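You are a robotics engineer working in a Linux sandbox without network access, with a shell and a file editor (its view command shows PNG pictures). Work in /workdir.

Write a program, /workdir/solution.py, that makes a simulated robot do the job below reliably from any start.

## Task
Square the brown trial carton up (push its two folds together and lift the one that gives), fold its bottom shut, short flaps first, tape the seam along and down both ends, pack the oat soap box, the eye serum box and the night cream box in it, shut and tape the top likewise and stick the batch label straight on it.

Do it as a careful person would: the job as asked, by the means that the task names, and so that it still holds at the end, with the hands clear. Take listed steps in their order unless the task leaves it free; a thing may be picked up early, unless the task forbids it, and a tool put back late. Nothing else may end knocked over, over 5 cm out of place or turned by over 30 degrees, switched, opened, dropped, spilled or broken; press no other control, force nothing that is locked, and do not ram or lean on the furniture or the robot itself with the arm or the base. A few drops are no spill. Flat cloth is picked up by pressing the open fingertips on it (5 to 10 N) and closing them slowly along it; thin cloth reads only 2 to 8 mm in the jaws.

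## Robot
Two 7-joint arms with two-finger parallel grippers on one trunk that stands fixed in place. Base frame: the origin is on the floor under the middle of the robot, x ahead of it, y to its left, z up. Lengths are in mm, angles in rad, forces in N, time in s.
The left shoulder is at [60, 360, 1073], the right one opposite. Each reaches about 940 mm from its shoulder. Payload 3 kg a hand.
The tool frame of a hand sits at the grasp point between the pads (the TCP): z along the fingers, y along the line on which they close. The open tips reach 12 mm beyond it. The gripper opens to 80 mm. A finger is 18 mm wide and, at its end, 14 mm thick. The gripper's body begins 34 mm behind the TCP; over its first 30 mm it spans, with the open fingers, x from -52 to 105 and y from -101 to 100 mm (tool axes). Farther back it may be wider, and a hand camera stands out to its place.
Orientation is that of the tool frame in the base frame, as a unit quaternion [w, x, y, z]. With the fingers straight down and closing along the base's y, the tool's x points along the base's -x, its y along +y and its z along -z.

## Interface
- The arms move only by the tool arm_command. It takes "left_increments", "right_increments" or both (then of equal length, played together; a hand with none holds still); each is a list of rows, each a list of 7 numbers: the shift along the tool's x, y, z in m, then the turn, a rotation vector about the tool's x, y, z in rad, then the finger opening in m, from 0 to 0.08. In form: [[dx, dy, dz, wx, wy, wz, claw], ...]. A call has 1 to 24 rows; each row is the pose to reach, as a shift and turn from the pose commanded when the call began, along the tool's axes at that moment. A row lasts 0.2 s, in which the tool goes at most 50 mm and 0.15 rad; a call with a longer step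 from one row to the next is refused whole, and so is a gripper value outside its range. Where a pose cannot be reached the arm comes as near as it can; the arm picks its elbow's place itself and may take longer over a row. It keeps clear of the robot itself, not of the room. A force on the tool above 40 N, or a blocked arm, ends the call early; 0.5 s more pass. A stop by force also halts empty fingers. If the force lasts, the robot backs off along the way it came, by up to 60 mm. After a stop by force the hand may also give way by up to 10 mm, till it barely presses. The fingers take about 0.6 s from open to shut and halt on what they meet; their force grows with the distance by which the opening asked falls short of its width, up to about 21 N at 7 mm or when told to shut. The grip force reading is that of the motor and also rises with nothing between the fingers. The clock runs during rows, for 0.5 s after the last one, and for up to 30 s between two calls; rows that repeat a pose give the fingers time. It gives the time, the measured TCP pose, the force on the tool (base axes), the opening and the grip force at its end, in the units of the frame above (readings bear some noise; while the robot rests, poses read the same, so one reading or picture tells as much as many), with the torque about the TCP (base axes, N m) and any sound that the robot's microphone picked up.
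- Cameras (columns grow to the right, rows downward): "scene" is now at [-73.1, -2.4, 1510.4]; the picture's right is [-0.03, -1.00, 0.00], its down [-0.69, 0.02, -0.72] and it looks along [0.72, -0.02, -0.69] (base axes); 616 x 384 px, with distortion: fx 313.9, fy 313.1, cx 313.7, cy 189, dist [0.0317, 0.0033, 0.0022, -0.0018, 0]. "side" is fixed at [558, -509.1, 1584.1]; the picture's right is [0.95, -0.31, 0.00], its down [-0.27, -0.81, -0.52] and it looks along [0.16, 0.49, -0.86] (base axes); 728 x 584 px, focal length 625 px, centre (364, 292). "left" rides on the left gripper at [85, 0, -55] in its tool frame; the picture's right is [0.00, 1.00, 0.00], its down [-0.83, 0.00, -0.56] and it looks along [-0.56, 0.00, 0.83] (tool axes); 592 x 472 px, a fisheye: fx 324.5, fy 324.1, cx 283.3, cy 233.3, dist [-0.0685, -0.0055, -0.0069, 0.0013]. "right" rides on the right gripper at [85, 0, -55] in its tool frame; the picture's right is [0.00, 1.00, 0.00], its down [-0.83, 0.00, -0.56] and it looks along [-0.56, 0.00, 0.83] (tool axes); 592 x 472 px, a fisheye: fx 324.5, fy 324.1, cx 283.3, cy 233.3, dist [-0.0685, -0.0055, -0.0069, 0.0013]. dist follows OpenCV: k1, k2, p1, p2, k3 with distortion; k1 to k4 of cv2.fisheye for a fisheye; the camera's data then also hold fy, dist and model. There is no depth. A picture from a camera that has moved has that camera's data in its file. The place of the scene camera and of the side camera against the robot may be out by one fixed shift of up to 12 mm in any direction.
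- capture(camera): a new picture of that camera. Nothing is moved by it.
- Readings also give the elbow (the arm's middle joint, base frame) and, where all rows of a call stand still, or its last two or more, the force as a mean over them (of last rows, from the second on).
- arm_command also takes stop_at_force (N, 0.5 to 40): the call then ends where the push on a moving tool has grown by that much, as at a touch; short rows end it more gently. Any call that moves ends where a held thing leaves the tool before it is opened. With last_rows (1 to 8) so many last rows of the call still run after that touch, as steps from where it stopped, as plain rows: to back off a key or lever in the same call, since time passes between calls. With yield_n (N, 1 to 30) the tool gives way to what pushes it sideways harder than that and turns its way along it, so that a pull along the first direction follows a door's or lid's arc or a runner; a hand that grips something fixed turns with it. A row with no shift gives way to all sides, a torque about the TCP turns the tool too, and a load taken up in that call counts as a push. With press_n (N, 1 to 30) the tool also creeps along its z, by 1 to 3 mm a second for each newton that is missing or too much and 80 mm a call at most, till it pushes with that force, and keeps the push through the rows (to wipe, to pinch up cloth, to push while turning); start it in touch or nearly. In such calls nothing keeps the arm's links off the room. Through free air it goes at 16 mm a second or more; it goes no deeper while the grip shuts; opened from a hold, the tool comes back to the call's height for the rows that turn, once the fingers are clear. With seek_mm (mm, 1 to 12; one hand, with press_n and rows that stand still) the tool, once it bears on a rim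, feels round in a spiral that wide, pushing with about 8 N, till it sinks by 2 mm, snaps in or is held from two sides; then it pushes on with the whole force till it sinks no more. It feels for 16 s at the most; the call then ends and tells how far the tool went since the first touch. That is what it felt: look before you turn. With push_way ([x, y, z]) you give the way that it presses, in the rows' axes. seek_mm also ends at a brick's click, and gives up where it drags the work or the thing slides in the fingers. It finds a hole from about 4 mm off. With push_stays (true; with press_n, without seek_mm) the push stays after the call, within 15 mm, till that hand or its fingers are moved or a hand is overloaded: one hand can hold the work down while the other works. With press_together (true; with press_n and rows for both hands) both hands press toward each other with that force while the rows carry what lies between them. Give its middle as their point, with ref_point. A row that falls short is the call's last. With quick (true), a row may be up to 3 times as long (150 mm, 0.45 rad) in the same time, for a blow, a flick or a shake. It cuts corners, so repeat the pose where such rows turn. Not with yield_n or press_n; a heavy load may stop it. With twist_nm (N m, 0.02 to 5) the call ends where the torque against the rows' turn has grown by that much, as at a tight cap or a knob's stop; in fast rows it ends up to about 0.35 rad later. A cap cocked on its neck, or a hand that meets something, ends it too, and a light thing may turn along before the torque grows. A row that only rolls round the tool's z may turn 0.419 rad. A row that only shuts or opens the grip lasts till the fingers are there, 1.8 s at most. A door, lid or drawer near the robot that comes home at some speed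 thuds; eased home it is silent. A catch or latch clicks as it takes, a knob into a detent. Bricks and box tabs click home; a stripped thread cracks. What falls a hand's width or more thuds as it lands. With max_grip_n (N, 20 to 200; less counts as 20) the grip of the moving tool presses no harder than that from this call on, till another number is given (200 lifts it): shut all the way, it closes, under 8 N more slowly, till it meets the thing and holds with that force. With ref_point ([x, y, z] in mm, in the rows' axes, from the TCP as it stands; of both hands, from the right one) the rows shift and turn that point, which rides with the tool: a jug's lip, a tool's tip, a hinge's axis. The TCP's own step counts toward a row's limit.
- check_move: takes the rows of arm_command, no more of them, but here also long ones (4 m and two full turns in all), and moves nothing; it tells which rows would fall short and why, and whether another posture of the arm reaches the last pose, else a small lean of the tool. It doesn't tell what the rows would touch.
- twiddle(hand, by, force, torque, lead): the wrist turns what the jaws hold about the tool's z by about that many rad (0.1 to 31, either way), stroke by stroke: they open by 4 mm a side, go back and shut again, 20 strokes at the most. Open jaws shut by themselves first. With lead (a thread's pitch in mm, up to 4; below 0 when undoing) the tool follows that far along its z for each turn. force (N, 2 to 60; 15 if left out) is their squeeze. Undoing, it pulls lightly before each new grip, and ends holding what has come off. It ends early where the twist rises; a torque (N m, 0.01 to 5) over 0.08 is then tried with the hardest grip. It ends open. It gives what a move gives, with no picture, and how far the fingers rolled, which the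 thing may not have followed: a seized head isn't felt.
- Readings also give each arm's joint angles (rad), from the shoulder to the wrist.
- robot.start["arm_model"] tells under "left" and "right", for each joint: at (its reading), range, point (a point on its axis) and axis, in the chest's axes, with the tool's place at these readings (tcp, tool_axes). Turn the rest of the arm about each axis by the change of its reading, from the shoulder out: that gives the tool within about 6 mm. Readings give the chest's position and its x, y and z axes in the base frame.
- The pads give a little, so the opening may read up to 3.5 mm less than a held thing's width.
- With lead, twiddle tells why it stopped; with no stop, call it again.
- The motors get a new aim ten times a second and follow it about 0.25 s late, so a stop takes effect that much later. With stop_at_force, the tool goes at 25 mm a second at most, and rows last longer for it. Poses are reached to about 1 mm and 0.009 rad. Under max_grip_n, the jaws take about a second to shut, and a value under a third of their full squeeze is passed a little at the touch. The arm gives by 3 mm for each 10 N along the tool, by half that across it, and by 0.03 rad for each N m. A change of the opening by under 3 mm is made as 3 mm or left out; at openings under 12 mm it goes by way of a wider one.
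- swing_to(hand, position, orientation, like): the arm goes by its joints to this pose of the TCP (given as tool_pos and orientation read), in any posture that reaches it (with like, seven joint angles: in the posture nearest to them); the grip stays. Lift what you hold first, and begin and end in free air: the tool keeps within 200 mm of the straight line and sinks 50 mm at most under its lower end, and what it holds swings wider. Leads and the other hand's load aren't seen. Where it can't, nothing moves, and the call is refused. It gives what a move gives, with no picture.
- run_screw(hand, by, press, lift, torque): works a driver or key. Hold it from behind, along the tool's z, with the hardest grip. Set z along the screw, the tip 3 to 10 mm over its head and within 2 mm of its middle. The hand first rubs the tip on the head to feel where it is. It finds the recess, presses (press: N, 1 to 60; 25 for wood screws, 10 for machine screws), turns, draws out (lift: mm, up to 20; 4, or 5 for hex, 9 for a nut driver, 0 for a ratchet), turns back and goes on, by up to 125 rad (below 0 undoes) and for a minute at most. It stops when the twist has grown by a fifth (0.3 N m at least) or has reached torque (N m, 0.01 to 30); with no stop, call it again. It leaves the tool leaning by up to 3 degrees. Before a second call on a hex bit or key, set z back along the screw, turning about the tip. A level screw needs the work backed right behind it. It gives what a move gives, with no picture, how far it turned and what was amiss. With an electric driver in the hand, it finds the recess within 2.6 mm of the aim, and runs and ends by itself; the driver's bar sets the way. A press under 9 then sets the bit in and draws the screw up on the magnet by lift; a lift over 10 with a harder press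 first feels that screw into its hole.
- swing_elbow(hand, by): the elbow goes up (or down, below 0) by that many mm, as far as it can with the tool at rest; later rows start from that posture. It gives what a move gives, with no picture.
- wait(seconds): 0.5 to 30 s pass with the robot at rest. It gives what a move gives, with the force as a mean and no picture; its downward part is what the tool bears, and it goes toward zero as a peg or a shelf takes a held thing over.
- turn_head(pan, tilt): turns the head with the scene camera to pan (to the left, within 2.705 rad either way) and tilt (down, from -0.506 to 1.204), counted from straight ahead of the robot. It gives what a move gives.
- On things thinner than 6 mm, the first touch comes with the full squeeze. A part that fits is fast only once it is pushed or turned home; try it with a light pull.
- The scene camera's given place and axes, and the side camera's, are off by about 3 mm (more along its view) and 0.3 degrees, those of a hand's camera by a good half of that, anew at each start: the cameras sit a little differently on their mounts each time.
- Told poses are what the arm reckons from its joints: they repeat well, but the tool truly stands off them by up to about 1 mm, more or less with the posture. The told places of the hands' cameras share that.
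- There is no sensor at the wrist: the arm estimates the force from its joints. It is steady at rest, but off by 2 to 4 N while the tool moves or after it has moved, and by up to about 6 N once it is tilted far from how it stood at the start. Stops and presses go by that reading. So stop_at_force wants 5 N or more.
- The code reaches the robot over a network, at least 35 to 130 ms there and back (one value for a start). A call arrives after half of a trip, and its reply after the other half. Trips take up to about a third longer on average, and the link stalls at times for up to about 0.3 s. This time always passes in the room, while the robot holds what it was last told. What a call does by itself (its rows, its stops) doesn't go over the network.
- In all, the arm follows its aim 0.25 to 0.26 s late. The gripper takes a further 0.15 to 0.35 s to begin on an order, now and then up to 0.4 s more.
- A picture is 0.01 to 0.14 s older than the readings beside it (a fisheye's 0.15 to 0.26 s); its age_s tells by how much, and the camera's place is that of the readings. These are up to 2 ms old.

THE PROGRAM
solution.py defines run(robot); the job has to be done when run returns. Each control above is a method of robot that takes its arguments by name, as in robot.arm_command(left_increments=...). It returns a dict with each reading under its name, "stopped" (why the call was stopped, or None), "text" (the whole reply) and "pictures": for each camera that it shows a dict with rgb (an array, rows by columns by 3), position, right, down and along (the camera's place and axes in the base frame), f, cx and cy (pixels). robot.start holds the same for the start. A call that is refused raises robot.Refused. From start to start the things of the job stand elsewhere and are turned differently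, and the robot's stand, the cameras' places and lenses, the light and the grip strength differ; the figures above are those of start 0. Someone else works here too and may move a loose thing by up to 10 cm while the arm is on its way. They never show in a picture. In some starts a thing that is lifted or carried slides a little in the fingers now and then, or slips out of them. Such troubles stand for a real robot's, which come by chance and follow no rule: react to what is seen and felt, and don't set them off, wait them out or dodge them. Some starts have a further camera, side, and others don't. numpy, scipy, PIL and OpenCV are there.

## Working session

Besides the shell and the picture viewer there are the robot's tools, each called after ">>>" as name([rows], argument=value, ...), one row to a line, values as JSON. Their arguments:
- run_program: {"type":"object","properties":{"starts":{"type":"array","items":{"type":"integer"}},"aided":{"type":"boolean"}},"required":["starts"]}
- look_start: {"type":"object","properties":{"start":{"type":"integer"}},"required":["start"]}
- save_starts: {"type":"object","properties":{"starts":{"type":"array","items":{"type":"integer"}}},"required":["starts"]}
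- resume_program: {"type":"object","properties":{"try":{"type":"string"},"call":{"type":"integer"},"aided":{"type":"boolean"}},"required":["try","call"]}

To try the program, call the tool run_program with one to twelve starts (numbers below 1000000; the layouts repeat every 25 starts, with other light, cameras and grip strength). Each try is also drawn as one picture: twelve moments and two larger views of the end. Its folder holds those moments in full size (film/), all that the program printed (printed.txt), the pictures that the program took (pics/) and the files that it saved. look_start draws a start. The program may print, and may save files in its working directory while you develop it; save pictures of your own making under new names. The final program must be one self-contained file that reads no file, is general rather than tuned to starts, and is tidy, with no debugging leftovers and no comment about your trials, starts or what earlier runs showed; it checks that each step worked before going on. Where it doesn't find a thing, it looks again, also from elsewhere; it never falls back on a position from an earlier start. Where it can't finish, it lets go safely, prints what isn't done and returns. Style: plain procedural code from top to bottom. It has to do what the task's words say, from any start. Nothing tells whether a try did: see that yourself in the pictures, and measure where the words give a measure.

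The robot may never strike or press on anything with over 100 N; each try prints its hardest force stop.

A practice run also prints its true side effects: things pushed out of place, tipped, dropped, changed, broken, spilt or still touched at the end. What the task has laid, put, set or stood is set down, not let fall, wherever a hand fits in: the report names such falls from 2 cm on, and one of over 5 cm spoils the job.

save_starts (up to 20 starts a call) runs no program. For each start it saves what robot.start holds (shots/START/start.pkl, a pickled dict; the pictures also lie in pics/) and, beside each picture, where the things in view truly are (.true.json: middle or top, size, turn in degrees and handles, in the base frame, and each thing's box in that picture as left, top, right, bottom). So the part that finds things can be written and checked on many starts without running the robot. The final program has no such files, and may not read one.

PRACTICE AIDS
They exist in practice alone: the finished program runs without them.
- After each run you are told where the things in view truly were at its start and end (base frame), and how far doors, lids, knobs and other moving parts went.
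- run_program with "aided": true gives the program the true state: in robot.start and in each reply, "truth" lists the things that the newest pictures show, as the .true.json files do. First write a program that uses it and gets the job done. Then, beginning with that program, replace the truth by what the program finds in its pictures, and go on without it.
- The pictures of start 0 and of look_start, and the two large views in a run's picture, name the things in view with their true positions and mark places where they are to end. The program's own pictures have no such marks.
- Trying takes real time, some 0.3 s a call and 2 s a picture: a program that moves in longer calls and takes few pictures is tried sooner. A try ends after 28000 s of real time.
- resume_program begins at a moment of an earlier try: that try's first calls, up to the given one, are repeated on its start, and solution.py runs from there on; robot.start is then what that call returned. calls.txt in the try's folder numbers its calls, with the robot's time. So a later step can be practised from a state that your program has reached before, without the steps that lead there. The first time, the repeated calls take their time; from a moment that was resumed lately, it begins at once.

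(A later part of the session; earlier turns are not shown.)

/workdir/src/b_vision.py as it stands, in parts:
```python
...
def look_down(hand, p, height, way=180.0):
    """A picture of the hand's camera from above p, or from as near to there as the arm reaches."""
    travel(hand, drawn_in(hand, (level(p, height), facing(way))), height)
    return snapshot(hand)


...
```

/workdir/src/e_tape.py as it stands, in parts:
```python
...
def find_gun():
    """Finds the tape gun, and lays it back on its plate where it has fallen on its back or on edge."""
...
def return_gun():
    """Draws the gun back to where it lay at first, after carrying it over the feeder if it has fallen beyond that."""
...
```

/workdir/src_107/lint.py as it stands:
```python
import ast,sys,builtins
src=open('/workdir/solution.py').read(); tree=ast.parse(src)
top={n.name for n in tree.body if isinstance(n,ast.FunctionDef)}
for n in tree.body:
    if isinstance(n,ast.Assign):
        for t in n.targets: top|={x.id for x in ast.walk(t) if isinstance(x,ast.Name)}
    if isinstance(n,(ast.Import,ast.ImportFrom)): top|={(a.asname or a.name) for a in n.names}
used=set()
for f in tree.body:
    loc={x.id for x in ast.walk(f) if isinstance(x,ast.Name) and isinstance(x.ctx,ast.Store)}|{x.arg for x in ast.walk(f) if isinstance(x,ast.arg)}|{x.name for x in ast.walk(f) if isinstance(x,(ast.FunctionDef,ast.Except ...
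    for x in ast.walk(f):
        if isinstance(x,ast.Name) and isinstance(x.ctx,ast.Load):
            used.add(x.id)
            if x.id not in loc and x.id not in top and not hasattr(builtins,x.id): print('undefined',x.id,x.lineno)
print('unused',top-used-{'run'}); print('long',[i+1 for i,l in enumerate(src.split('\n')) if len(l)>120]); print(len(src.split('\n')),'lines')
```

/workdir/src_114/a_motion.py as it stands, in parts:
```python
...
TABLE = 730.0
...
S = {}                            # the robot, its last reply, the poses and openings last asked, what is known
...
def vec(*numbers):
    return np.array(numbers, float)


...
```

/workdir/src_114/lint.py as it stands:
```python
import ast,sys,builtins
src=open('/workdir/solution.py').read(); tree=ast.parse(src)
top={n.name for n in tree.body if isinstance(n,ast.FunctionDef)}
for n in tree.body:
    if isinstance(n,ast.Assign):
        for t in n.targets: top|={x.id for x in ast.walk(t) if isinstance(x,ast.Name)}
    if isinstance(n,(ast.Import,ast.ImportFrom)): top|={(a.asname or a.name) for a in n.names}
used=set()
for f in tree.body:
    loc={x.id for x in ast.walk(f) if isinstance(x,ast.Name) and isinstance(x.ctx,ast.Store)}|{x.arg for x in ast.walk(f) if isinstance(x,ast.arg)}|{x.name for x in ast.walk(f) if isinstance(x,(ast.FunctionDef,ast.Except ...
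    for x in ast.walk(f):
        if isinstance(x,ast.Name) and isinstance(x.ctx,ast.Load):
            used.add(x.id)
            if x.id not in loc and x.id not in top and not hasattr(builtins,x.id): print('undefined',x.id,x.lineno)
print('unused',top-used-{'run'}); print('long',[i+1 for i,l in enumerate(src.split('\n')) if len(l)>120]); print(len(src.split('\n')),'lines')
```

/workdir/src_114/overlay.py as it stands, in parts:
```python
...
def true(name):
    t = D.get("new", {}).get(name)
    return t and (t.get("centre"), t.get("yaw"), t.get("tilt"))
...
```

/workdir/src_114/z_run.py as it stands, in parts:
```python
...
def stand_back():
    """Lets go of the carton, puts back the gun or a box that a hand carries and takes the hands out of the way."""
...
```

```bash
cd /workdir/src; ls; wc -l *.py; cat e_tape.py
```

```text
a_motion.py
arms.py
b_vision.py
c_boxes.py
d_erect.py
e_tape.py
ed.py
f_pack.py
g_label.py
lint.py
mk.py
off.py
overlay.py
trace.txt
z_run.py
   299 a_motion.py
    52 arms.py
   402 b_vision.py
   200 c_boxes.py
   409 d_erect.py
   392 e_tape.py
     9 ed.py
    73 f_pack.py
   115 g_label.py
    15 lint.py
    21 mk.py
    33 off.py
    98 overlay.py
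    94 z_run.py
  2212 total


# ---------------------------------------------------------------- the tape gun

def find_left(what, locate, near):
    """Looks for the gun or the label with the left hand: where it is expected, where the head sees it, elsewhere."""
    for near in [near, "head", *[vec(x, S["edge"] + y, TABLE) for y in (1020, 880) for x in (720, 620)]]:
        if isinstance(near, str):
            rest("left")
            near = (locate(snapshot("scene")) or [None])[0]
        found = None if near is None else locate(look_down("left", near, 980))
        if found:
            return found
    raise RuntimeError(f"the {what} was not found")


def find_label():
    S["label"] = find_left("batch label", locate_label, S.get("label", [None])[0])
    p, yaw = S["label"]
    S["feeder"] = level(p + 14 * heading(yaw), TABLE), yaw, (144, 118, FEEDER_TOP - TABLE)
    return p, yaw


def find_gun():
    """Finds the tape gun, and lays it back on its plate where it has fallen on its back or on edge."""
    for _ in range(12):
        expected, free = S.get("gun", [None])[0], (S["feeder"][0] + vec(-55, 182, 0), 24.0)
        p, yaw, rolled = find_left("tape gun", locate_gun, expected)
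        S["gun"] = p, yaw
        if not rolled:
            return p, yaw
        if expected is None or np.linalg.norm(p - expected) > 25:
            continue      # it is looked at from right above before the hand goes down
        if rolled != 180:
            tip_gun_over(np.sign(rolled))
        elif gun_lies_at(free):
            turn_gun_over()
        else:
            drag_gun(free, vec(22, -11, 62), 56)
    raise RuntimeError("the tape gun could not be laid back on its plate")


def gun_lies_at(place):
    return np.linalg.norm(S["gun"][0] - place[0]) < 20 and abs(wrap(S["gun"][1] - place[1])) < 8


def on_handle(gun, z, tilt=COCKED):
    return level(gun[0], z), facing(gun[1] + 180, tilt)


def holds_gun():
    return 17 < gap("left") < 27


def pull_gun():
    """Presses the fingertips on the gun's roll and draws it away from the feeder, and nearer if it lies far out."""
    p, yaw = S["gun"]
    hub = level(p + 80 * heading(yaw), TABLE + 60)
    by = vec(np.clip(770 - hub[0], -40, 0), 40 * np.sign(hub[1] - S["feeder"][0][1]), 0)
    top, r = by_tip(hub, facing(azimuth(hub - shoulder("left")), -30))
    travel("left", (top + 60 * UP, r), 930, claw=0)
    if feel("left", top - 14 * UP):
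        low = S["aim"]["left"][0] - 3 * UP
        attempt({"left": [(low, r), (low + by, r)]}, step=6)
        show("pulled", "left")  #DEV
        S["gun"] = p + by, yaw
    shift("left", 70 * UP, step=20)


def drag_gun(goal, offset=48 * UP, width=22.0):
    """Nips the top of the gun, with the hand above the feeder, and draws it over the table.

    By default it nips the handle; offset and width give another part, from the handle's grasp point on the table.
    Where the fingers do not get round that part, the gun is only pulled clear.
    """
    def nip(gun, up):
        return gun[0] + turned(UP, gun[1]) @ offset + up * UP, facing(gun[1] + 180)
    if not in_reach("left", nip(S["gun"], 0)):
        return pull_gun()
    travel("left", drawn_in("left", nip(S["gun"], 82)), 930, claw=width + 22)
    feel("left", nip(S["gun"], 0)[0])
    held_up = S["aim"]["left"][0][2] - nip(goal, 0)[0][2]
    attempt({"left": [S["aim"]["left"]]}, claw=0)
    show("nip", "left")  #DEV
    nipped = -7 < gap("left") - width < 16
    if nipped and not attempt({"left": [nip(goal, held_up)]}, step=6, turn=0.04):
        S["gun"] = goal
    move("left", claw=width + 22)
    shift("left", 50 * UP, step=20)
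    if not nipped:
        pull_gun()


def tip_gun_over(side):
    """Takes a gun on edge by its roll, draws it to where it has room and leans it till it comes down on its plate."""
    def nip(gun, lean=0):
        foot, tipping = gun[0] + 26 * heading(gun[1] + 90 * side), turned(heading(gun[1]), -side * lean)
        return foot + tipping @ (gun[0] + 94 * UP - foot), tipping @ facing(gun[1] + 180, 30)
    goal, (p, r), feeder = S["gun"], nip(S["gun"]), S["feeder"][0]
    if p[1] > feeder[1]:
        goal = vec(S["front"] + 190, feeder[1] + 195 - 65 * side, TABLE), 20.0 - 10 * side
    travel("left", (p + 82 * UP, r), 930, claw=78)
    if not feel("left", p):
        attempt({"left": [(p, r)]}, claw=0)
        show("roll", "left")  #DEV
        if 44 < gap("left") < 64:
            attempt({"left": [nip(goal, lean) for lean in (0, 12, 24, 36)]}, step=6, turn=0.04)
            show("leant", "left")  #DEV
            S["gun"] = goal[0] + 55 * heading(goal[1] + 90 * side) - 80 * heading(goal[1]), goal[1]
    move("left", claw=78)
    move("left", drawn_back(S["aim"]["left"], 70)[0], step=15)


def turn_gun_over():
    """Lifts the overturned gun by the end of its handle till it hangs, turns it about and lays it down again.

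    The fingers then point ahead, so that the nose trails as it comes down.
    """
    p, yaw = S["gun"]
    end = p - 71 * heading(yaw)

    def at(ahead, up, way, tilt=0.0):
        return end + ahead * heading(yaw) + up * UP, facing(yaw + way, tilt)
    travel("left", at(0, 90, 180), 930, claw=44)
    feel("left", at(0, 22, 180)[0])
    attempt({"left": [S["aim"]["left"]]}, claw=19)
    lifting = [(0, 180, 180), (70, 245, 180), (150, 272, 180), (160, 330, 180), (160, 330, 90), (160, 330, 0)]
    lowering = [(290 - 285 * cos(rise), 32 + 272 * sin(rise), 0, -38 * sin(rise) ** 2) for rise in range(80, -1, -10)]
    for stop in lifting + lowering:
        if gap("left") > 20:
            attempt({"left": [at(*stop)]}, step=10, turn=0.08)
            show("flip", "left"); gun_in_hand()  #DEV
    move("left", claw=44)
    shift("left", 80 * UP, step=20)


def gun_room(gun):
    """The room that the gun, and the hand deep on its handle, have to the feeder and the carton."""
    p, r = on_handle(gun, TABLE + TIP, 0)
    points = np.vstack([hand_points(on_handle(gun, p[2]), 40), p + lattice(-203, -30, -45, 80, -30, 10) @ r.T])
    return room(points, [S["feeder"], (*S["carton"], (LENGTH, WIDTH, 230))])


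def free_place(gun):
    """The nearest place of the gun in which the hand gets down round its handle."""
    for _, x, y in sorted((np.hypot(x, y), x, y) for x in range(-150, 151, 10) for y in range(-150, 151, 10)):
        place = gun[0] + vec(x, y, 0), gun[1]
        further = place[0] + 15 * unit(place[0] - shoulder("left")), gun[1]
        if place[0][0] > S["front"] + 60 and in_reach("left", on_handle(further, TABLE + TIP)) and gun_room(place) > 14:
            return place
    raise RuntimeError("there is no room for the hand round the tape gun's handle")


def gun_ready():
    """The way from above the table to where the gun waits, upright and clear of the carton."""
    return [(vec(690, 460, 1050), facing(190)), (vec(690, 340, 1110), axes(-Y, UP + 0.5 * X))]


def lift_gun(gun):
    """Shuts the hand on the handle and lifts the gun a little. Tells whether it holds."""
    for claw in (28, 19, 0):
        attempt({"left": [S["aim"]["left"]]}, claw=claw)
    return holds_gun() and not attempt({"left": [on_handle(gun, TABLE + 40)]}, step=6) and holds_gun()


def take_gun():
    """Takes the gun deep in the left hand, with the palm on its handle."""
    find_label()
    for _ in range(6):
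        gun = find_gun()
        S.setdefault("gun home", gun)
        grasp = on_handle(gun, TABLE + TIP + 1.7)
        if gun_room(gun) < 6 or not in_reach("left", grasp):
            drag_gun(free_place(gun))
            continue
        travel("left", on_handle(gun, TABLE + 90), 930, claw=40)
        if not feel("left", grasp[0] + 6 * UP):
            attempt({"left": [grasp]}, step=1.2)
            show("deep", "left")  #DEV
            if lift_gun(gun):
                S["held"]["left"], S["cocked"] = "gun", COCKED
                gun_in_hand()  #DEV
                follow({"left": [on_handle(gun, 900)]}, step=12)
                if DROP: return  #DEV
                return follow({"left": route("left", gun_ready()[0], 1000) + gun_ready()[1:]}, step=30, turn=0.1)
        move("left", claw=40)
        move("left", *on_handle(gun, TABLE + 100), step=20)
    raise RuntimeError("the tape gun could not be picked up")


def lay_gun_down(height=1200):
    """Takes the gun off the carton at a height and lays it near where it was at first, but with room for the hand."""
    gun = S["gun"] = free_place(S["gun home"])
    high = [drawn_in("left", (level(p, height), r)) for p, r in (S["aim"]["left"], gun_ready()[1])]
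    follow({"left": [*high, *gun_ready()[::-1], on_handle(gun, 900), on_handle(gun, TABLE + 100)]}, step=30, turn=0.1)
    follow({"left": [on_handle(gun, TABLE + 35)]}, step=12)
    attempt({"left": [on_handle(gun, TABLE + TIP + 2.6)]}, step=2)
    move("left", claw=40)
    S["held"]["left"] = None
    shift("left", 90 * UP, step=20)


def return_gun():
    """Draws the gun back to where it lay at first, after carrying it over the feeder if it has fallen beyond that."""
    home = S["gun home"]
    for _ in range(4):
        p, _ = find_gun()
        if gun_lies_at(home):
            return
        if p[1] < S["feeder"][0][1]:
            take_gun()
            lay_gun_down(1110)
        else:
            drag_gun((home[0] + 6 * heading(home[1] + 90), home[1]))
    raise RuntimeError("the tape gun is not back in its place")


# ---------------------------------------------------------------- taping

def on_carton(along, across, z):
    """A point given along and across the seam, from the carton's middle."""
    middle, yaw = S["carton"]
    return level(middle + along * heading(yaw) + across * heading(yaw + 90), z)


def rolling(along, z, lean, twist=0.0, askew=0.0):
    """The pose that has the axle of the gun's roller over the seam and the gun leaning ahead by an angle.

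    The hand leans by twist more than the gun, which so is pried round in the jaws and pressed against a wall.
    With the gun a little askew to the seam, the wrist can twist further.
    """
    ahead = heading(S["carton"][1] + askew)
    r = axes(np.cross(ahead, UP), ahead * sin(lean) + UP * cos(lean))
    return on_carton(along, 0, z) - r @ ROLLER, r @ turned(UP, -SAG * sin(lean) - twist) @ turned(Y, -S["cocked"])


def astride(z):
    """The pose that has the open right fingertips on both long flaps, at the near end of the seam."""
    return by_tip(on_carton(-78, 0, z), facing(S["carton"][1] + 180, 8))


def at_the_side(z):
    """The pose that has the right fingertips near the hinge of the right flap, with the hand clear of the gun."""
    return by_tip(on_carton(0, -57, z), facing(S["carton"][1] - 100, 45))


def roll(*stops, step=5):
    """Takes the roller through stops, each as for rolling(), as near as the arm reaches."""
    why = attempt({"left": [rolling(*stop) for stop in stops]}, step=step, turn=0.1)
    roller()  #DEV
    need(why in (None, "out of reach"), f"the tape gun was stopped ({why})")
    need(15 < gap("left") < 36, "the tape gun left the hand")


def roller_held_up():
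    """By how much the roller is kept from the height asked, which tells how hard it presses."""
    is_at, asked = [p + r @ ROLLER for p, r in (measured("left"), S["aim"]["left"])]
    return is_at[2] - asked[2]


def leverage():
    """The moment in N m with which the gun tries to turn in the jaws."""
    return vec(*S["last"]["left_moment"]) @ measured("left")[1][:, 2]


def pry(along, z, lean, askew, moment, most):
    """Twists the hand till the roller presses on a wall with that moment. Returns the twist.

    It ends early where the carton gives way instead of the jaws, or where the jaws or the wrist near their end.
    It presses harder while the tape has not been heard to take.
    """
    idle, share = leverage(), 0.0
    for twist in np.sign(moment) * np.arange(2, most + 1, 2):
        before, shut = share, gap("left")
        roll((along, z, lean, twist, askew))
        share = (leverage() - idle) / moment
        gives_way = before > max(share, 0.6) and gap("left") < shut + 0.35
        enough = (share > 1 or gives_way) if "rip" in S["sounds"] else share > 1.6
        if enough or gap("left") > 28.5 or S["last"]["left_joint angles"][6] > 2.02:
            break
    return twist


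def roll_to_far_end(top, most):
    """Rolls on over the edge and down the far wall, and raises the handle there till the blade cuts.

    The hand twists by most at the most to press the roller on that wall.
    """
    wall, askew = END + 17, 10
    roll((END - 6, top + 3, 41), step=7)
    roll((END + 34, top + 6, 49), (END + 36, top - 14, 55, 0, askew))
    twist = pry(wall, top - 14, 55, askew, 0.75, most)
    roll((wall, top - LEG, 55, twist, askew), step=4)
    peek()  #DEV
    S["sounds"] = []
    for lean in range(46, 21, -4):
        roll((wall, top - LEG, lean, twist, askew))
        if "snap" in S["sounds"]:
            break
    roll((wall + 14, top - LEG, lean, 0, askew), (END + 36, top - LEG + 10, 35), (END + 36, top + 60, 35), step=12)
    need("snap" in S["sounds"], "the tape was not cut")
    gun_in_hand()  #DEV


def touch_seam(top):
    """Presses the roller on the seam. Returns the height of the carton's top as the gun in the hand feels it.

    Where the tape does not take, the gun has swung aside in the jaws, and the hand tries other leans.
    """
    for S["cocked"] in COCKED + vec(1.5, 5, -2, -5.5):
        roll((25, top + 22, 45), step=10)
        gun_in_hand()  #DEV
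        S["sounds"] = []
        for z in np.arange(top + 12, top - 9, -4):
            roll((25, z, 45), step=4)
            if roller_held_up() > 2.5:
                break
        felt = z + roller_held_up() - 12
        roll((29, felt + 6, 45), step=4)
        if "rip" in S["sounds"]:
            return felt
        roll((25, top + 22, 45), step=10)
    raise RuntimeError("the tape does not take")


def press_flaps(top):
    stopped = attempt({"right": [astride(top + 60), astride(top - 10)]}, step=8)
    return not stopped and measured("right")[0][2] < top + TIP + 6


def tack_flaps(top):
    """Holds the long flaps down and tapes the far half of the seam, so that they stay shut by themselves.

    Returns the height of the carton's top as the gun feels it.
    """
    travel("right", astride(top + 90), top + 150, claw=70)
    need(any(press_flaps(top) for _ in range(3)), "the long flaps do not go down")
    show("hold", "right"); peek()  #DEV
    p, r = rolling(25, top + 50, 45)
    follow({"left": [(p + 120 * heading(S["carton"][1] + 83) + 60 * UP, r), (p, r)]}, turn=0.1)
    felt = touch_seam(top)
    roll_to_far_end(felt, 2)
    S["flaps"] = SHUT
    follow({"right": [astride(top + 50)]}, step=15)
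    peek("tacked")  #DEV
    return felt


def tape_seam(top, felt):
    """Runs one strip up the near wall, along the seam and down the far wall."""
    travel("right", at_the_side(top + 50), top + 70, claw=0)
    follow({"right": [at_the_side(top - 5)]}, step=8)
    show("side", "right"); peek()  #DEV
    S["sounds"] = []
    roll((0, felt + 60, 10), (-END - 28, felt + 50, 10), step=40)
    roll((-END - 24, felt - LEG, 15), step=15)
    twist = pry(-END - 13, felt - LEG, 15, 0, -0.8, 12)
    roll((-END - 13, felt - 3, 15, twist), step=4)
    roll((-END - 12, felt - 3, 15), (-END - 12, felt + 15, 18), (-END + 6, felt + 17, 41))
    roll((-END + 10, felt + 8, 41), (0, felt + 6, 41))
    peek()  #DEV
    roll_to_far_end(felt, 16)
    follow({"right": [at_the_side(top + 50)]}, step=15)


def taped(hinge):
    """Looks at the seam and at both ends. Tells whether tape lies all along them."""
    find_carton(hinge, SHUT)
    yaw = S["carton"][1]
    good = tape_shows(snapshot("right"), on_carton(0, 0, hinge + 1.5), heading(yaw + 90), heading(yaw), END - 10)
    for hand, side in (("right", -1), ("left", 1)):
        picture = look_from(hand, on_carton(side * 225, side * 100, hinge + 100), yaw + 128 - 90 * side, 14)
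        good &= tape_shows(picture, on_carton(side * END, 0, hinge - 24), heading(yaw + 90), UP, 16)
        rest(hand)
    return good


def tape_shut(hinge):
    if S["flaps"] == SHUT:
        find_gun()
        rest("left")
        if taped(hinge):
            return
    top = hinge + 1.5
    place_for_work(hinge, S["flaps"])
    take_gun()
    find_carton(hinge, S["flaps"])
    need(stands_at(work_place(), SLANT), "the carton has left its place")
    tape_seam(top, tack_flaps(top))
    lay_gun_down(max(top + 240, 1110))
    rest(*HANDS)
    need(taped(hinge), "tape is missing on the seam or on an end")
```

```bash
cd /workdir/src; cat mk.py; cat /tmp/edge.txt; echo ------; cat /tmp/drops.txt; diff -r ../src_114 . | grep -v '^Only' | head -50
```

```text
#!/usr/bin/env python3
"""mk.py final | mk.py dev [CODE] [RUN MARK[#k]] ; env PEEK=0 turns dev pictures off"""
import sys, glob, pickle, base64, re, os, py_compile
parts = sorted(glob.glob('/workdir/src/[a-z]_*.py'))
text = "".join(open(p).read() for p in parts)
if sys.argv[1] == 'final':
    text = "".join(l for l in text.splitlines(True) if not l.rstrip().endswith('#DEV'))
else:
    code = sys.argv[2] if len(sys.argv) > 2 else ""
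    saved = None
    if len(sys.argv) > 3:
        folder = glob.glob(f'/workdir/runs/{sys.argv[3]}*')[0]
        side, marks, _ = pickle.load(open(glob.glob(folder + '/**/state.pkl', recursive=True)[0], 'rb'))
        name, _, k = sys.argv[4].partition('#')
        m = [m for m in marks if m[0] == name][int(k or 0)]
        saved = base64.b64encode(pickle.dumps((m[1], side, m[2]))).decode()
        print("resume", os.path.basename(folder), "call", m[1])
    trace = open('/workdir/src/trace.txt').read().split()
    text += f"\nSAVED = {saved!r}\nCODE = {code!r}\nTRACE = {trace!r}\nPEEK = {os.environ.get('PEEK', '1') == '1'}\n" + open('/workdir/src/overlay.py').read()
open('/workdir/solution.py', 'w').write(text)
py_compile.compile('/workdir/solution.py', doraise=True)
def state(tag):
    look_down("left", vec(720, S["edge"] + 1050, TABLE), 1040); print("  STATE", tag, true("blue tape gun"), true("label feeder"))
for roll_by, z, dy in ((-80, 108, -30), (80, 175, 50), (-80, 108, -10)):
    DROP = True; take_gun()
    p, r = S["aim"]["left"]; ax = heading(S["gun"][1])
    q = p + vec(-20, dy, 0); R = turned(ax, roll_by) @ r
    print("  roll", attempt({"left": [(q, R), (level(q, TABLE + z), R)]}, step=12, turn=0.1))
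    move("left", claw=80); S["held"]["left"] = None
    back = drawn_back(S["aim"]["left"], 25)[0]
    attempt({"left": [(back, R), (back - 140 * ax, R)]}, step=20); attempt({"left": [(back - 140 * ax + 150 * UP, R)]}, step=20)
    rest("left"); state(f"dropped {roll_by}")
    try: find_gun()
    except RuntimeError as e: print("  FAIL", e)
    state("righted")
    return_gun(); state("returned")
------
def state(tag):
    look_down("left", vec(720, S["edge"] + 1050, TABLE), 1040); print("  STATE", tag, true("blue tape gun"), true("label feeder"))
survey(); S["carton"] = vec(700, -100, TABLE), 39.0
rng = np.random.default_rng(int(abs(S["edge"]) * 7 + S["last"]["left_joint angles"][0] * 1e4) % 9999)
for k in range(7):
    DROP = True; take_gun()
    up = rng.uniform(10, 100); p, r = S["aim"]["left"]
    attempt({"left": [(p + up * UP, r)]}, step=30)
    attempt({"left": [(p + (up + 20) * UP, r)]}, step=20, claw=rng.choice([24, 26, 34])); S["held"]["left"] = None
    move("left", claw=50)
    rest("left"); state(f"dropped {up:.0f}")
    find_gun(); state("righted")
    return_gun()
diff -r ../src_114/b_vision.py ./b_vision.py
78a79
>                   "tape": (red > 0.36) & (yellow > 0.5),
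320,321c321,352
< def locate_gun(picture):
<     """Where the tape gun's handle is to be taken, its azimuth toward the roll and whether it is overturned; or None.
---
> def gun_on_edge(x, y, yaw, side):
>     """The handle, roll and tape of a gun on edge, with the roll over (x, y) and its plate to the left (1) or right."""
>     rise, hub = (6.3, 56) if side > 0 else (20.5, 52)
>     r = turned(UP, yaw) @ turned(Y, -rise) @ turned(X, 90 * side)
>     outlines = [52 * heading(way) for way in range(0, 360, 20)], [vec(44, 28, 0), vec(113, -56, 0), vec(98, -66, 0)]
>     parts = [block(-125, -25.5, 0, (127, 21, 30), -15),
>              *[np.array([p + half * UP for p in outline for half in (-24, 24)]) for outline in outlines]]
>     return [vec(x, y, TABLE + hub) + part @ r.T for part in parts]
> 
> 
> def edge_gun_in(view, blue):
>     """A gun that stands on edge, as (place of its roll, azimuth, angle by which it is rolled); or None."""
>     table = over_table(view) & (view["points"][..., 1] < S["edge"] + 1150)
>     mask = tinted(view, "blue") | tinted(view, "tape") | tinted(view, "brown") & table
>     mask = cv2.morphologyEx(mask.astype(np.uint8), cv2.MORPH_CLOSE, np.ones((9, 9), np.uint8)) > 0
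>     tries = []
>     for handle, side, back in itertools.product(blue[:2], (1, -1), (0, 180)):
>         _, (a, b), slant = cv2.minAreaRect(cv2.findNonZero(handle.astype(np.uint8)))
>         yaw = wrap(slant + 90 * (a < b) + back)
>         at = *(raised(view, view["points"][handle].mean(0), TABLE + 30) + 118 * heading(yaw))[:2], yaw
>         drawn = shadow(view, gun_on_edge(*at, side)) > 0.5
>         if (drawn & mask).sum() > 0.5 * drawn.sum():
>             near = view["seen"] & (cv2.dilate(drawn.astype(np.uint8), np.ones((61, 61), np.uint8)) > 0)
>             (x, y, yaw), share = fit(view, mask, near, lambda *at: gun_on_edge(*at, side), at, (8, 3))
>             print("    edge", vec(x, y, yaw), side, round(share, 2))  #DEV
>             tries.append((share, (vec(x, y, TABLE), yaw, 90 * side)))
>     share, gun = max(tries, key=lambda result: result[0], default=(0, None))
>     return gun if share > 0.75 else None
> 
> 
> def flat_gun_in(view, blue):
>     """A gun that lies flat, as (place where its handle is taken, azimuth, angle by which it is rolled); or None.
325,327c356
<     view = chart(picture, vec(750, S["edge"] + 900, TABLE + 50), X, Y, (260, 380), 1.25)
<     parts = [filled(part) for part in patches(view, tinted(view, "blue"), 4, 400)[:5]]
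<     for hub, handle in itertools.permutations(parts, 2):
---
>     for hub, handle in itertools.permutations(blue, 2):
342c371
<                 return vec(x, y, TABLE), yaw, overturned
---
>                 return vec(x, y, TABLE), yaw, 180 * overturned
343a373,380
```

```bash
cd /workdir/src; ./mk.py final && python3 lint.py; wc -l ../solution.py; cat overlay.py; cat z_run.py
```

```text
unused set()
long []
1922 lines
1921 ../solution.py


# ================= DEV OVERLAY =================
import pickle, base64, copy, zlib, traceback, time as _time, sys as _sys
np.set_printoptions(precision=1, suppress=True, linewidth=200)
D = {"n": 0, "marks": [], "T": {}, "depth": 0}
class Proxy:
    def __init__(self, robot): self._r = robot; self.start = robot.start; self.Refused = robot.Refused
    def __getattr__(self, name):
        f = getattr(self._r, name)
        def call(**k):
            r = f(**k)
            D["n"] += 1
            if name == "capture":
                T = r.get("truth") or []
                if isinstance(T, dict): T = T["things"]
                D["new"] = {t["name"].replace("brown trial carton", "").strip() or "C": t for t in T}
                D["T"].update(D["new"])
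                D.setdefault("truths", []).append((D["n"], k["camera"], D["new"]))
            else:
                open("joints.txt", "a").write(f"{D['n']} {name} " + " | ".join(f"{np.array(r[h + '_tool_pos'])} {np.round(np.degrees(r[h + '_joint angles'])).astype(int)} {np.round(r[h + '_elbow']).astype(int)}" for h in HANDS) + "\n")
                for l in r["text"].split("\n"):
                    if l.startswith("heard") and "rip" not in l: print("   **", D["n"], l[:100])
                if r.get("stopped") and "changed by as much" not in r["stopped"]: print("   !!", D["n"], r["stopped"][:150])
                if "out of reach" in r["text"]: print("   !!", D["n"], [l[:200] for l in r["text"].split("\n") if "out of reach" in l])
            return r
        return call
def mark(name):
    D["marks"].append((name, D["n"], zlib.compress(pickle.dumps({k: v for k, v in S.items() if k not in ("robot", "last")}))))
def traced(name):
    f = globals()[name]
    def g(*a, **k):
        mark(name); print("  " * D["depth"] + f"> {name} @{D['n']} t={S['last']['time_s']:.0f}")
        D["depth"] += 1
        try: return f(*a, **k)
        finally: D["depth"] -= 1
    globals()[name] = g
def show(tag="", hands=HANDS):
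    for h in ([hands] if isinstance(hands, str) else hands):
        p, R = measured(h)
        print(f"    [{tag}] @{D['n']} {h[0]} {p} e{p - S['aim'][h][0]} F{force(h)} g{gap(h)}")
def roller():
    m, yaw = S["carton"]; A = turned(UP, yaw)
    f = lambda pose: (pose[0] + pose[1] @ turned(Y, S.get('cocked', 0)) @ ROLLER - level(m, 0)) @ A
    p, R = measured('left'); rot = Rotation.from_matrix(S['aim']['left'][1].T @ R).as_rotvec()[2] / 0.03
    print(f"    roller @{D['n']} {f(measured('left'))} e {f(measured('left')) - f(S['aim']['left'])} F {(force('left') @ A)[[0, 2]]} M {vec(*S['last']['left_moment']) @ R[:, 2]:.2f} T {rot:.2f} g{gap('left')} R {(force('right') @ A)[[0, 2]]} {''.join(s[0] for s in S['sounds'])}")
def gun_in_hand():
    S["robot"].capture(camera="scene")
    t = D["new"].get("blue tape gun"); p, R = measured("left")
    print("        gun in hand", t and (vec(*t["centre"]) - p) @ R, t and [(vec(*h) - p) @ R for h in t.get("handles", [])], t and t.get("handles") and "droop %.1f" % np.degrees((((vec(*t["centre"]) - vec(*t["handles"][0])) @ R)[2] + 0.7) / 94))
def peek(tag="", *cams):
    if not PEEK: return
    for cam in cams or (("side",) if D.get("side") else ("scene",)):
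        if cam != "side" or D.get("side"): S["robot"].capture(camera=cam)
    said(tag)
def said(tag=""):
    d = D.get("new", {})
    short = lambda n: "".join(w[0] for w in n.split()[:2])
    text = " ".join(f"{short(n)}={t['now']:.0f}" for n, t in sorted(d.items()) if "now" in t)
    for a, b in (("left wall", "right wall"),):
        if a in d and b in d:
            p, q = np.array(d[a]["centre"]), np.array(d[b]["centre"]); text += f" | mid {(p + q) / 2} az {azimuth(p - q):.1f}"
    text += "".join(f" | {n} {t.get('centre', t.get('top'))} y{t['yaw']:.0f} t{t.get('tilt')}" for n, t in d.items() if n in ("C", "inside"))
    if d: print(f"    T {tag} @{D['n']}", text)
def true(name):
    t = D.get("new", {}).get(name)
    return t and (t.get("centre"), t.get("yaw"), t.get("tilt"))
for _n in TRACE: 
    if _n in globals(): traced(_n)
_run = run
STRICT = False; DROP = False; FIRST, LAST = 0, 99
def go_on(first, last=99):
    global FIRST, LAST, begin
    FIRST, LAST = first, last
    keep, begin = begin, lambda robot: None
    try: _run(S["robot"])
    finally: begin = keep
def run(robot):
    t0 = _time.time()
    out = _sys.stdout; _sys.stdout = open("log.txt", "w", buffering=1)
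    robot = Proxy(robot)
    D["side"] = "side" in robot.start.get("pictures", {})
    try:
        if SAVED:
            D["n"], D["side"], blob = pickle.loads(base64.b64decode(SAVED))
            S.update(pickle.loads(zlib.decompress(blob))); S.update(robot=robot, last=robot.start)
            if "left_tool_pos" not in S["last"]: pause(0.5)
        elif CODE: begin(robot)
        if CODE: exec(CODE, globals())
        else: _run(robot)
    except Exception:
        print("DEV EXC", D["n"], "".join(traceback.format_exc().splitlines(True)[-7:]))
    finally:
        mark("end")
        pickle.dump((D["side"], D["marks"], D.get("truths")), open("state.pkl", "wb"))
        print(f"END @{D['n']} t={S['last'].get('time_s')} real={_time.time() - t0:.0f}")
        _sys.stdout.close(); _sys.stdout = out
        print("".join(l[:200] for l in open("log.txt").readlines()[-2:]))


# ---------------------------------------------------------------- the job

def begin(robot):
    S.update(robot=robot, last=robot.start, chest=vec(*robot.start["chest position"]), sounds=[], boxes={}, again=False)
    S.update({"camera error": np.zeros(3), "held": dict.fromkeys(HANDS)})
    S["aim"] = {hand: measured(hand) for hand in HANDS}
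    S["claw"] = dict.fromkeys(HANDS, 80.0)


def stand_back():
    """Lets go of the carton, puts back the gun or a box that a hand carries and takes the hands out of the way."""
    if S["held"]["left"] == "gun" and gap("left") < 15:
        S["held"]["left"] = None
    if S["held"]["right"] and not holds_box(S["held"]["right"][0]):
        S["held"]["right"] = None
    if S["held"]["left"] == "gun":
        lay_gun_down()
    for hand in HANDS:
        p, r = S["aim"][hand]
        if not S["held"][hand]:
            attempt({hand: [(p, r)]}, claw=max(S["claw"][hand], 16))
        p = p - 25 * r[:, 2] * (r[2, 2] > -0.5 and not S["held"][hand])
        attempt({hand: [(p, r), (level(p, max(p[2] + 70, 1010)), r)]}, step=15)
    if S["held"]["right"]:
        name, (p, r) = S["held"]["right"]
        travel("right", (p + 40 * UP, r), 975, step=25)
        feel("right", p)
        release_box(name)
    rest(*HANDS)


def persist(step, *values):
    """Does a step, in five tries at the most.

    After a failed one the hands stand back, and a box that has come into the carton's way is set aside again.
    """
    for tries in range(5):
        S["again"] = tries > 0
        try:
            if tries:
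                stand_back()
            if tries and S["boxes"] and step not in (survey, park_boxes, pack):
                park_boxes()
            return step(*values)
        except (RuntimeError, S["robot"].Refused) as trouble:
            print("    TROUBLE", step.__name__, trouble, D["n"]); peek("trouble")  #DEV
            if STRICT: raise KeyError  #DEV
            if tries == 4:
                raise RuntimeError(trouble) from None


def give_up():
    """Lets go of everything and takes the hands clear, as far as that can be done."""
    try:
        stand_back()
        if S["held"]["left"] == "label":
            put_label_back()
            rest("left")
    except (RuntimeError, S["robot"].Refused) as trouble:
        print(f"The hands could not be taken clear: {trouble}.")


def run(robot):
    begin(robot)
    steps = [("find the table", survey),
             ("set the boxes aside", park_boxes),
             ("square the carton", square_carton),
             ("turn it bottom up", turn_bottom_up),
             ("open out its bottom", open_out, BOTTOM_UP),
             ("fold the bottom shut", fold_flaps, BOTTOM_UP),
             ("tape the bottom", tape_shut, BOTTOM_UP),
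             ("slide the carton clear", place_in_the_open, BOTTOM_UP),
             ("turn it on its side", turn_on_its_side),
             ("turn it upright", turn_upright),
             ("open out its top", open_out, UPRIGHT),
             *[(f"pack the {name}", pack, name) for name in STOWED],
             ("fold the top shut", fold_flaps, UPRIGHT),
             ("tape the top", tape_shut, UPRIGHT),
             ("slide the carton clear", place_in_the_open, UPRIGHT),
             ("lay the label on", lay_label, UPRIGHT + 1.5),
             ("press the label down", press_label, UPRIGHT + 1.5),
             ("put the tape gun back", return_gun),
             ("take the hands clear", rest, *HANDS)]
    for done, (_, step, *values) in enumerate(steps):
        if not FIRST <= done < LAST: continue  #DEV
        mark(f"s{done}"); print(f"STEP {done} {_} @{D['n']} t={S['last']['time_s']:.0f}")  #DEV
        try:
            persist(step, *values)
        except (RuntimeError, robot.Refused) as trouble:
            print(f"Stopped: {trouble}. Not done: {', '.join(what for what, *_ in steps[done:])}.")
            return give_up()
    print("The carton is packed, taped and labelled.")
```

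```bash
cd /workdir/src; cat a_motion.py
```

```text
"""Erects, tapes, packs, shuts and labels a carton with two arms.

Lengths are in mm and angles in degrees, in the base frame. A pose is (position, rotation matrix).
A step that cannot be finished raises RuntimeError; run() then lets go and says what is left.
"""
import contextlib
import itertools
import re

import cv2
import numpy as np
from scipy.spatial.transform import Rotation

HANDS = ("left", "right")
X, Y, UP = np.eye(3)
TABLE = 730.0
TIP = 12.6                        # from the TCP to the ends of the fingers
LENGTH, WIDTH = 223.0, 153.0      # the carton, from the middle of a wall to that of the opposite one
WALL, FLAP, CARD = 101.0, 75.0, 3.0
END = (LENGTH + CARD) / 2         # from its middle to the outside of an end wall
FLAT = 372.0                      # the flat carton, from fold to fold
FEEDER_TOP = TABLE + 75
ROLLER = np.array([-191.5, -32.5, -15.4])      # the tape gun's roller, from the hand that holds it, in the gun's axes
COCKED = 7.5                      # that hand's lean on the handle, whose end so rests against it under the gun's weight
SAG = 1.5                         # how far the gun's weight turns that hand when the gun is level
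LEG = 44.0                        # how far the roller runs down each end wall
LABEL_OUT = 33.0                  # from the seam to the middle of the label
BOXES = {"oat soap box": ("orange", (80.0, 52.0, 30.0)),
         "eye serum box": ("teal", (100.0, 34.0, 34.0)),
         "night cream box": ("purple", (52.0, 52.0, 40.0))}
# How a box is packed: its side of the seam, how far from the seam its middle and the TCP go, the tilt of the hand
# and the height at which its foot is let go.
STOWED = {"oat soap box": (1, 30.0, 22.0, -30.0, TABLE + 4),
          "night cream box": (-1, 44.0, 27.0, -27.0, TABLE + 9),
          "eye serum box": (1, 16.0, 16.0, -30.0, TABLE + 43)}
PARKED = {"oat soap box": 65.0, "night cream box": 158.0, "eye serum box": 265.0}      # from the table's front edge
CLEAR = 940.0                          # the height at which a hand passes over the boxes and the upright carton
SLANT = 39.0                           # the azimuth of the seam while the flaps are folded and taped
BOTTOM_UP, UPRIGHT = 907.5, 834.0      # the height of the long flaps' hinges as the carton stands
OPEN, SPREAD, FOLDED, SHUT = (0, 0), (-41, 0), (44, 90), (90, 90)      # how far the long and short flaps are bent in
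ELBOW_OUT = [-1.9, 0.83, 1.97, 2.27, -0.77, 1.36, 0.45]      # joint angles of an arm at rest
ELBOW_UP = [-0.15, -0.24, 0.0, 2.32, 0.0, 1.07, -0.15]

S = {}                            # the robot, its last reply, the poses and openings last asked, what is known


# ---------------------------------------------------------------- geometry

def vec(*numbers):
    return np.array(numbers, float)


def unit(v):
    return np.asarray(v, float) / np.linalg.norm(v)


def sin(degrees):
    return np.sin(np.radians(degrees))


def cos(degrees):
    return np.cos(np.radians(degrees))


def wrap(degrees, period=360.0):
    return (degrees + period / 2) % period - period / 2


def heading(degrees):
    return vec(cos(degrees), sin(degrees), 0)


def azimuth(v):
    return np.degrees(np.arctan2(v[1], v[0]))


def level(p, z):
    return vec(p[0], p[1], z)


def turned(axis, degrees):
    return Rotation.from_rotvec(unit(axis) * np.radians(degrees)).as_matrix()


def axes(z, x):
    """Tool orientation with the fingers along z and the camera on the side of x."""
    z = unit(z)
    x = unit(x - z * np.dot(x, z))
    return np.column_stack([x, np.cross(z, x), z])


def facing(way, tilt=0.0):
    """Fingers down and the camera toward the azimuth way; the wrist leans that way by tilt."""
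    return axes(-UP * cos(tilt) - heading(way) * sin(tilt), heading(way))


def by_tip(p, r):
    """The pose that has the ends of the fingers at p."""
    return p - TIP * r[:, 2], r


def shoulder(hand):
    return S["chest"] + vec(60, 360 if hand == "left" else -360, 0)


def in_reach(hand, pose):
    back = shoulder(hand) - (pose[0] - 207 * pose[1][:, 2])
    along = back @ pose[1][:, 2]
    return np.hypot(along, np.sqrt(back @ back - along ** 2) - 88) < 703


def roll_of(hand, pose):
    """How far the wrist is rolled from the middle of its range."""
    lean = Rotation.align_vectors([-UP], [pose[1][:, 2]])[0].as_matrix()
    middle = azimuth(pose[0] - shoulder(hand)) + (135 if hand == "left" else 225)
    return wrap(azimuth(lean @ pose[1][:, 0]) - middle), middle, Rotation.from_matrix(lean.T).as_rotvec()


def can_take(hand, pose):
    return in_reach(hand, pose) and abs(roll_of(hand, pose)[0]) < 155


def drawn_back(pose, by):
    return pose[0] - by * pose[1][:, 2], pose[1]


def drawn_in(hand, pose):
    """The pose itself, or the first one toward the shoulder, at the same height, that the arm reaches."""
    while not in_reach(hand, pose):
        pose = pose[0] + 5 * unit((shoulder(hand) - pose[0]) * [1, 1, 0]), pose[1]
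    return pose


def lattice(x0, x1, y0, y1, z0, z1):
    lines = [np.linspace(a, b, 2 + int(abs(b - a) / 14)) for a, b in ((x0, x1), (y0, y1), (z0, z1))]
    return np.stack(np.meshgrid(*lines), -1).reshape(-1, 3)


def hand_points(pose, opening):
    """Points that fill a hand: its body, the block behind it, the camera, the flange and the fingers."""
    parts = [(-20, 20, -101, 101, -105, -34), (-53, -30, -16, 16, -82, -44), (76, 111, -13, 13, -80, -48),
             (-44, 44, -44, 44, -150, -110)]
    for side in (-1, 1):
        parts += [(-9, 9, side * opening / 2, side * (opening / 2 + 14), -8, TIP),
                  (-9, 9, side * opening / 2, side * (opening / 2 + 27), -34, -15)]
    return pose[0] + np.vstack([lattice(*part) for part in parts]) @ pose[1].T


def room(points, blocks):
    """How far points stay from upright blocks, each given as (middle of its foot, azimuth, size)."""
    return min([(np.abs((points - p - UP * size[2] / 2) @ turned(UP, yaw)) - vec(*size) / 2).max(1).min()
                for p, yaw, size in blocks], default=np.inf)


# ---------------------------------------------------------------- moving

def measured(hand):
    w, x, y, z = S["last"][hand + "_orientation"]
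    return vec(*S["last"][hand + "_tool_pos"]), Rotation.from_quat([x, y, z, w]).as_matrix()


def force(hand):
    return vec(*S["last"][hand + "_wrist_force"])


def gap(hand):
    return S["last"][hand + "_finger_gap"]


def need(good, trouble):
    if not good:
        raise RuntimeError(trouble)


def blend(a, b, t):
    turn = Rotation.from_matrix(a[1].T @ b[1]).as_rotvec()
    return a[0] + (b[0] - a[0]) * t, a[1] @ Rotation.from_rotvec(turn * t).as_matrix()


def rows_for(paths, step, turn):
    """Cuts each hand's list of poses into the same number of short steps."""
    dense = {hand: [] for hand in paths}
    at = {hand: S["aim"][hand] for hand in paths}
    for k in range(max(map(len, paths.values()))):
        goal = {hand: path[min(k, len(path) - 1)] for hand, path in paths.items()}
        count = max(max(np.linalg.norm(goal[hand][0] - at[hand][0]) / step,
                        Rotation.from_matrix(at[hand][1].T @ goal[hand][1]).magnitude() / turn) for hand in paths)
        count = max(1, int(np.ceil(count - 1e-6)))
        for hand in paths:
            dense[hand] += [blend(at[hand], goal[hand], (i + 1) / count) for i in range(count)]
        at = goal
    return dense


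def attempt(paths, step=40.0, turn=0.13, claw=None, **options):
    """Moves hands through lists of poses, in step with each other. Returns why they stopped early, or None."""
    if claw is not None:
        S["claw"].update({hand: float(np.clip(claw, 0, 80)) for hand in paths})
    dense = rows_for(paths, step, turn)
    for first in range(0, len(next(iter(dense.values()))), 24):
        part = {hand: [S["aim"][hand]] + poses[first:first + 24] for hand, poses in dense.items()}
        rows = {hand + "_increments": [
            [*map(float, poses[0][1].T @ (p - poses[0][0]) / 1000),
             *map(float, Rotation.from_matrix(poses[0][1].T @ r).as_rotvec()), S["claw"][hand] / 1000]
            for p, r in poses[1:]] for hand, poses in part.items()}
        S["last"] = S["robot"].arm_command(**rows, **options)
        S["sounds"] += re.findall(r"\w+", " ".join(re.findall(r"heard:(.*)", S["last"]["text"])))
        why = S["last"]["stopped"] or ("out of reach" if "out of reach" in S["last"]["text"] else None)
        for hand, poses in part.items():
            if why and "lies on the row's line" in why:
                row = int(re.search(r"row (\d+)", why).group(1))
                near = poses[max(0, row - 3):row + 1]
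                fine = [blend(a, b, t) for a, b in zip(near, near[1:]) for t in np.linspace(0, 1, 41)]
                S["aim"][hand] = min(fine, key=lambda pose: np.linalg.norm(pose[0] - measured(hand)[0]))
            else:
                S["aim"][hand] = measured(hand) if why or "press_n" in options else poses[-1]
        if why:
            for hand in HANDS:
                if hand not in paths and "force" in why:
                    S["aim"][hand] = measured(hand)
            return why
    return None


def follow(paths, **options):
    why = attempt(paths, **options)
    need(why is None, f"a move was stopped ({why})")


def move(hand, p=None, r=None, **options):
    aim = S["aim"][hand]
    follow({hand: [(aim[0] if p is None else p, aim[1] if r is None else r)]}, **options)


def shift(hand, by, **options):
    move(hand, S["aim"][hand][0] + by, **options)


def both(pairs, **options):
    """Moves the two hands through a list of (left pose, right pose)."""
    follow({"left": [pair[0] for pair in pairs], "right": [pair[1] for pair in pairs]}, **options)


def feel(hand, p, newtons=6.0, step=5):
    """Moves slowly toward p. Tells whether the hand met something on the way."""
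    why = attempt({hand: [(p, S["aim"][hand][1])]}, step=step, stop_at_force=newtons)
    need(why is None or "force" in why, f"a move was stopped ({why})")
    return why is not None


def pause(seconds):
    S["last"] = S["robot"].wait(seconds=seconds)


def route(hand, pose, height):
    """Poses that lead up to a height, across and down to a pose, rolling the wrist the way that it can go."""
    start = S["aim"][hand]
    ends = [(level(p, max(p[2], height)), r) for p, r in (start, pose)]
    (roll0, middle0, lean0), (roll1, middle1, lean1) = roll_of(hand, ends[0]), roll_of(hand, ends[1])
    way0, way1 = middle0 + roll0, middle1 + roll1
    across = [(ends[0][0] + (ends[1][0] - ends[0][0]) * t,
               Rotation.from_rotvec(lean0 + (lean1 - lean0) * t).as_matrix() @ facing(way0 + (way1 - way0) * t))
              for t in (0.25, 0.5, 0.75)]
    return [*[drawn_in(hand, stop) for stop in (ends[0], *across, ends[1])], pose]


def swing(hand, pose, posture=ELBOW_UP):
    """Takes a hand to a pose by the joints of its arm, which comes to a posture."""
    x, y, z, w = map(float, Rotation.from_matrix(pose[1]).as_quat())
    for p in pose[0] + [0 * UP, 25 * UP, 50 * UP]:
        with contextlib.suppress(S["robot"].Refused):
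            S["last"] = S["robot"].swing_to(hand=hand, position=p.tolist(), orientation=[w, x, y, z], like=posture)
            S["aim"][hand] = p, pose[1]
            return
    raise RuntimeError("the arm finds no way to swing over")


def travel(hand, pose, height, **options):
    """Follows the route to a pose; where a joint comes to its end on the way, the arm swings over from high up."""
    why = attempt({hand: route(hand, pose, height)}, **options)
    if why == "out of reach":
        start, end = [drawn_in(hand, (level(p, max(p[2], 1080)), r)) for p, r in (S["aim"][hand], pose)]
        attempt({hand: [start]}, **options)
        swing(hand, end)
        why = attempt({hand: [pose]}, **options)
    need(why is None, f"a move was stopped ({why})")


def travel_both(pair, height, **options):
    follow({hand: route(hand, pose, height) for hand, pose in zip(HANDS, pair)}, **options)


def rest(*hands, posture=ELBOW_UP):
    """Takes hands out of the way and brings their arms back to the same posture each time."""
    poses = {hand: (vec(520, 430 if hand == "left" else -430, 1080), facing(180)) for hand in hands}
    why = attempt({hand: route(hand, pose, 1050) for hand, pose in poses.items()})
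    need(why in (None, "out of reach"), f"a move was stopped ({why})")
    for hand, pose in poses.items():
        swing(hand, pose, posture)
```

```bash
cd /workdir/src; cat > /tmp/t1.txt <<'EOF'
def state(tag):
    look_down("left", vec(720, S["edge"] + 1050, TABLE), 1040); print("  STATE", tag, true("blue tape gun"), true("label feeder"))
DROP = False
stand_back(); state("before")
try: find_gun()
except RuntimeError as e: print("  FAIL", e)
state("righted")
return_gun(); state("returned")
EOF
PEEK=0 ./mk.py dev "$(cat /tmp/t1.txt)" 115_start432 end; tail -5 ../runs/115_start432/log.txt
```

```text
resume 115_start432 call 242
  File "solution.py", line 172, in need
    raise RuntimeError(trouble)
RuntimeError: a move was stopped (out of reach)

END @242 t=515.2 real=64
```

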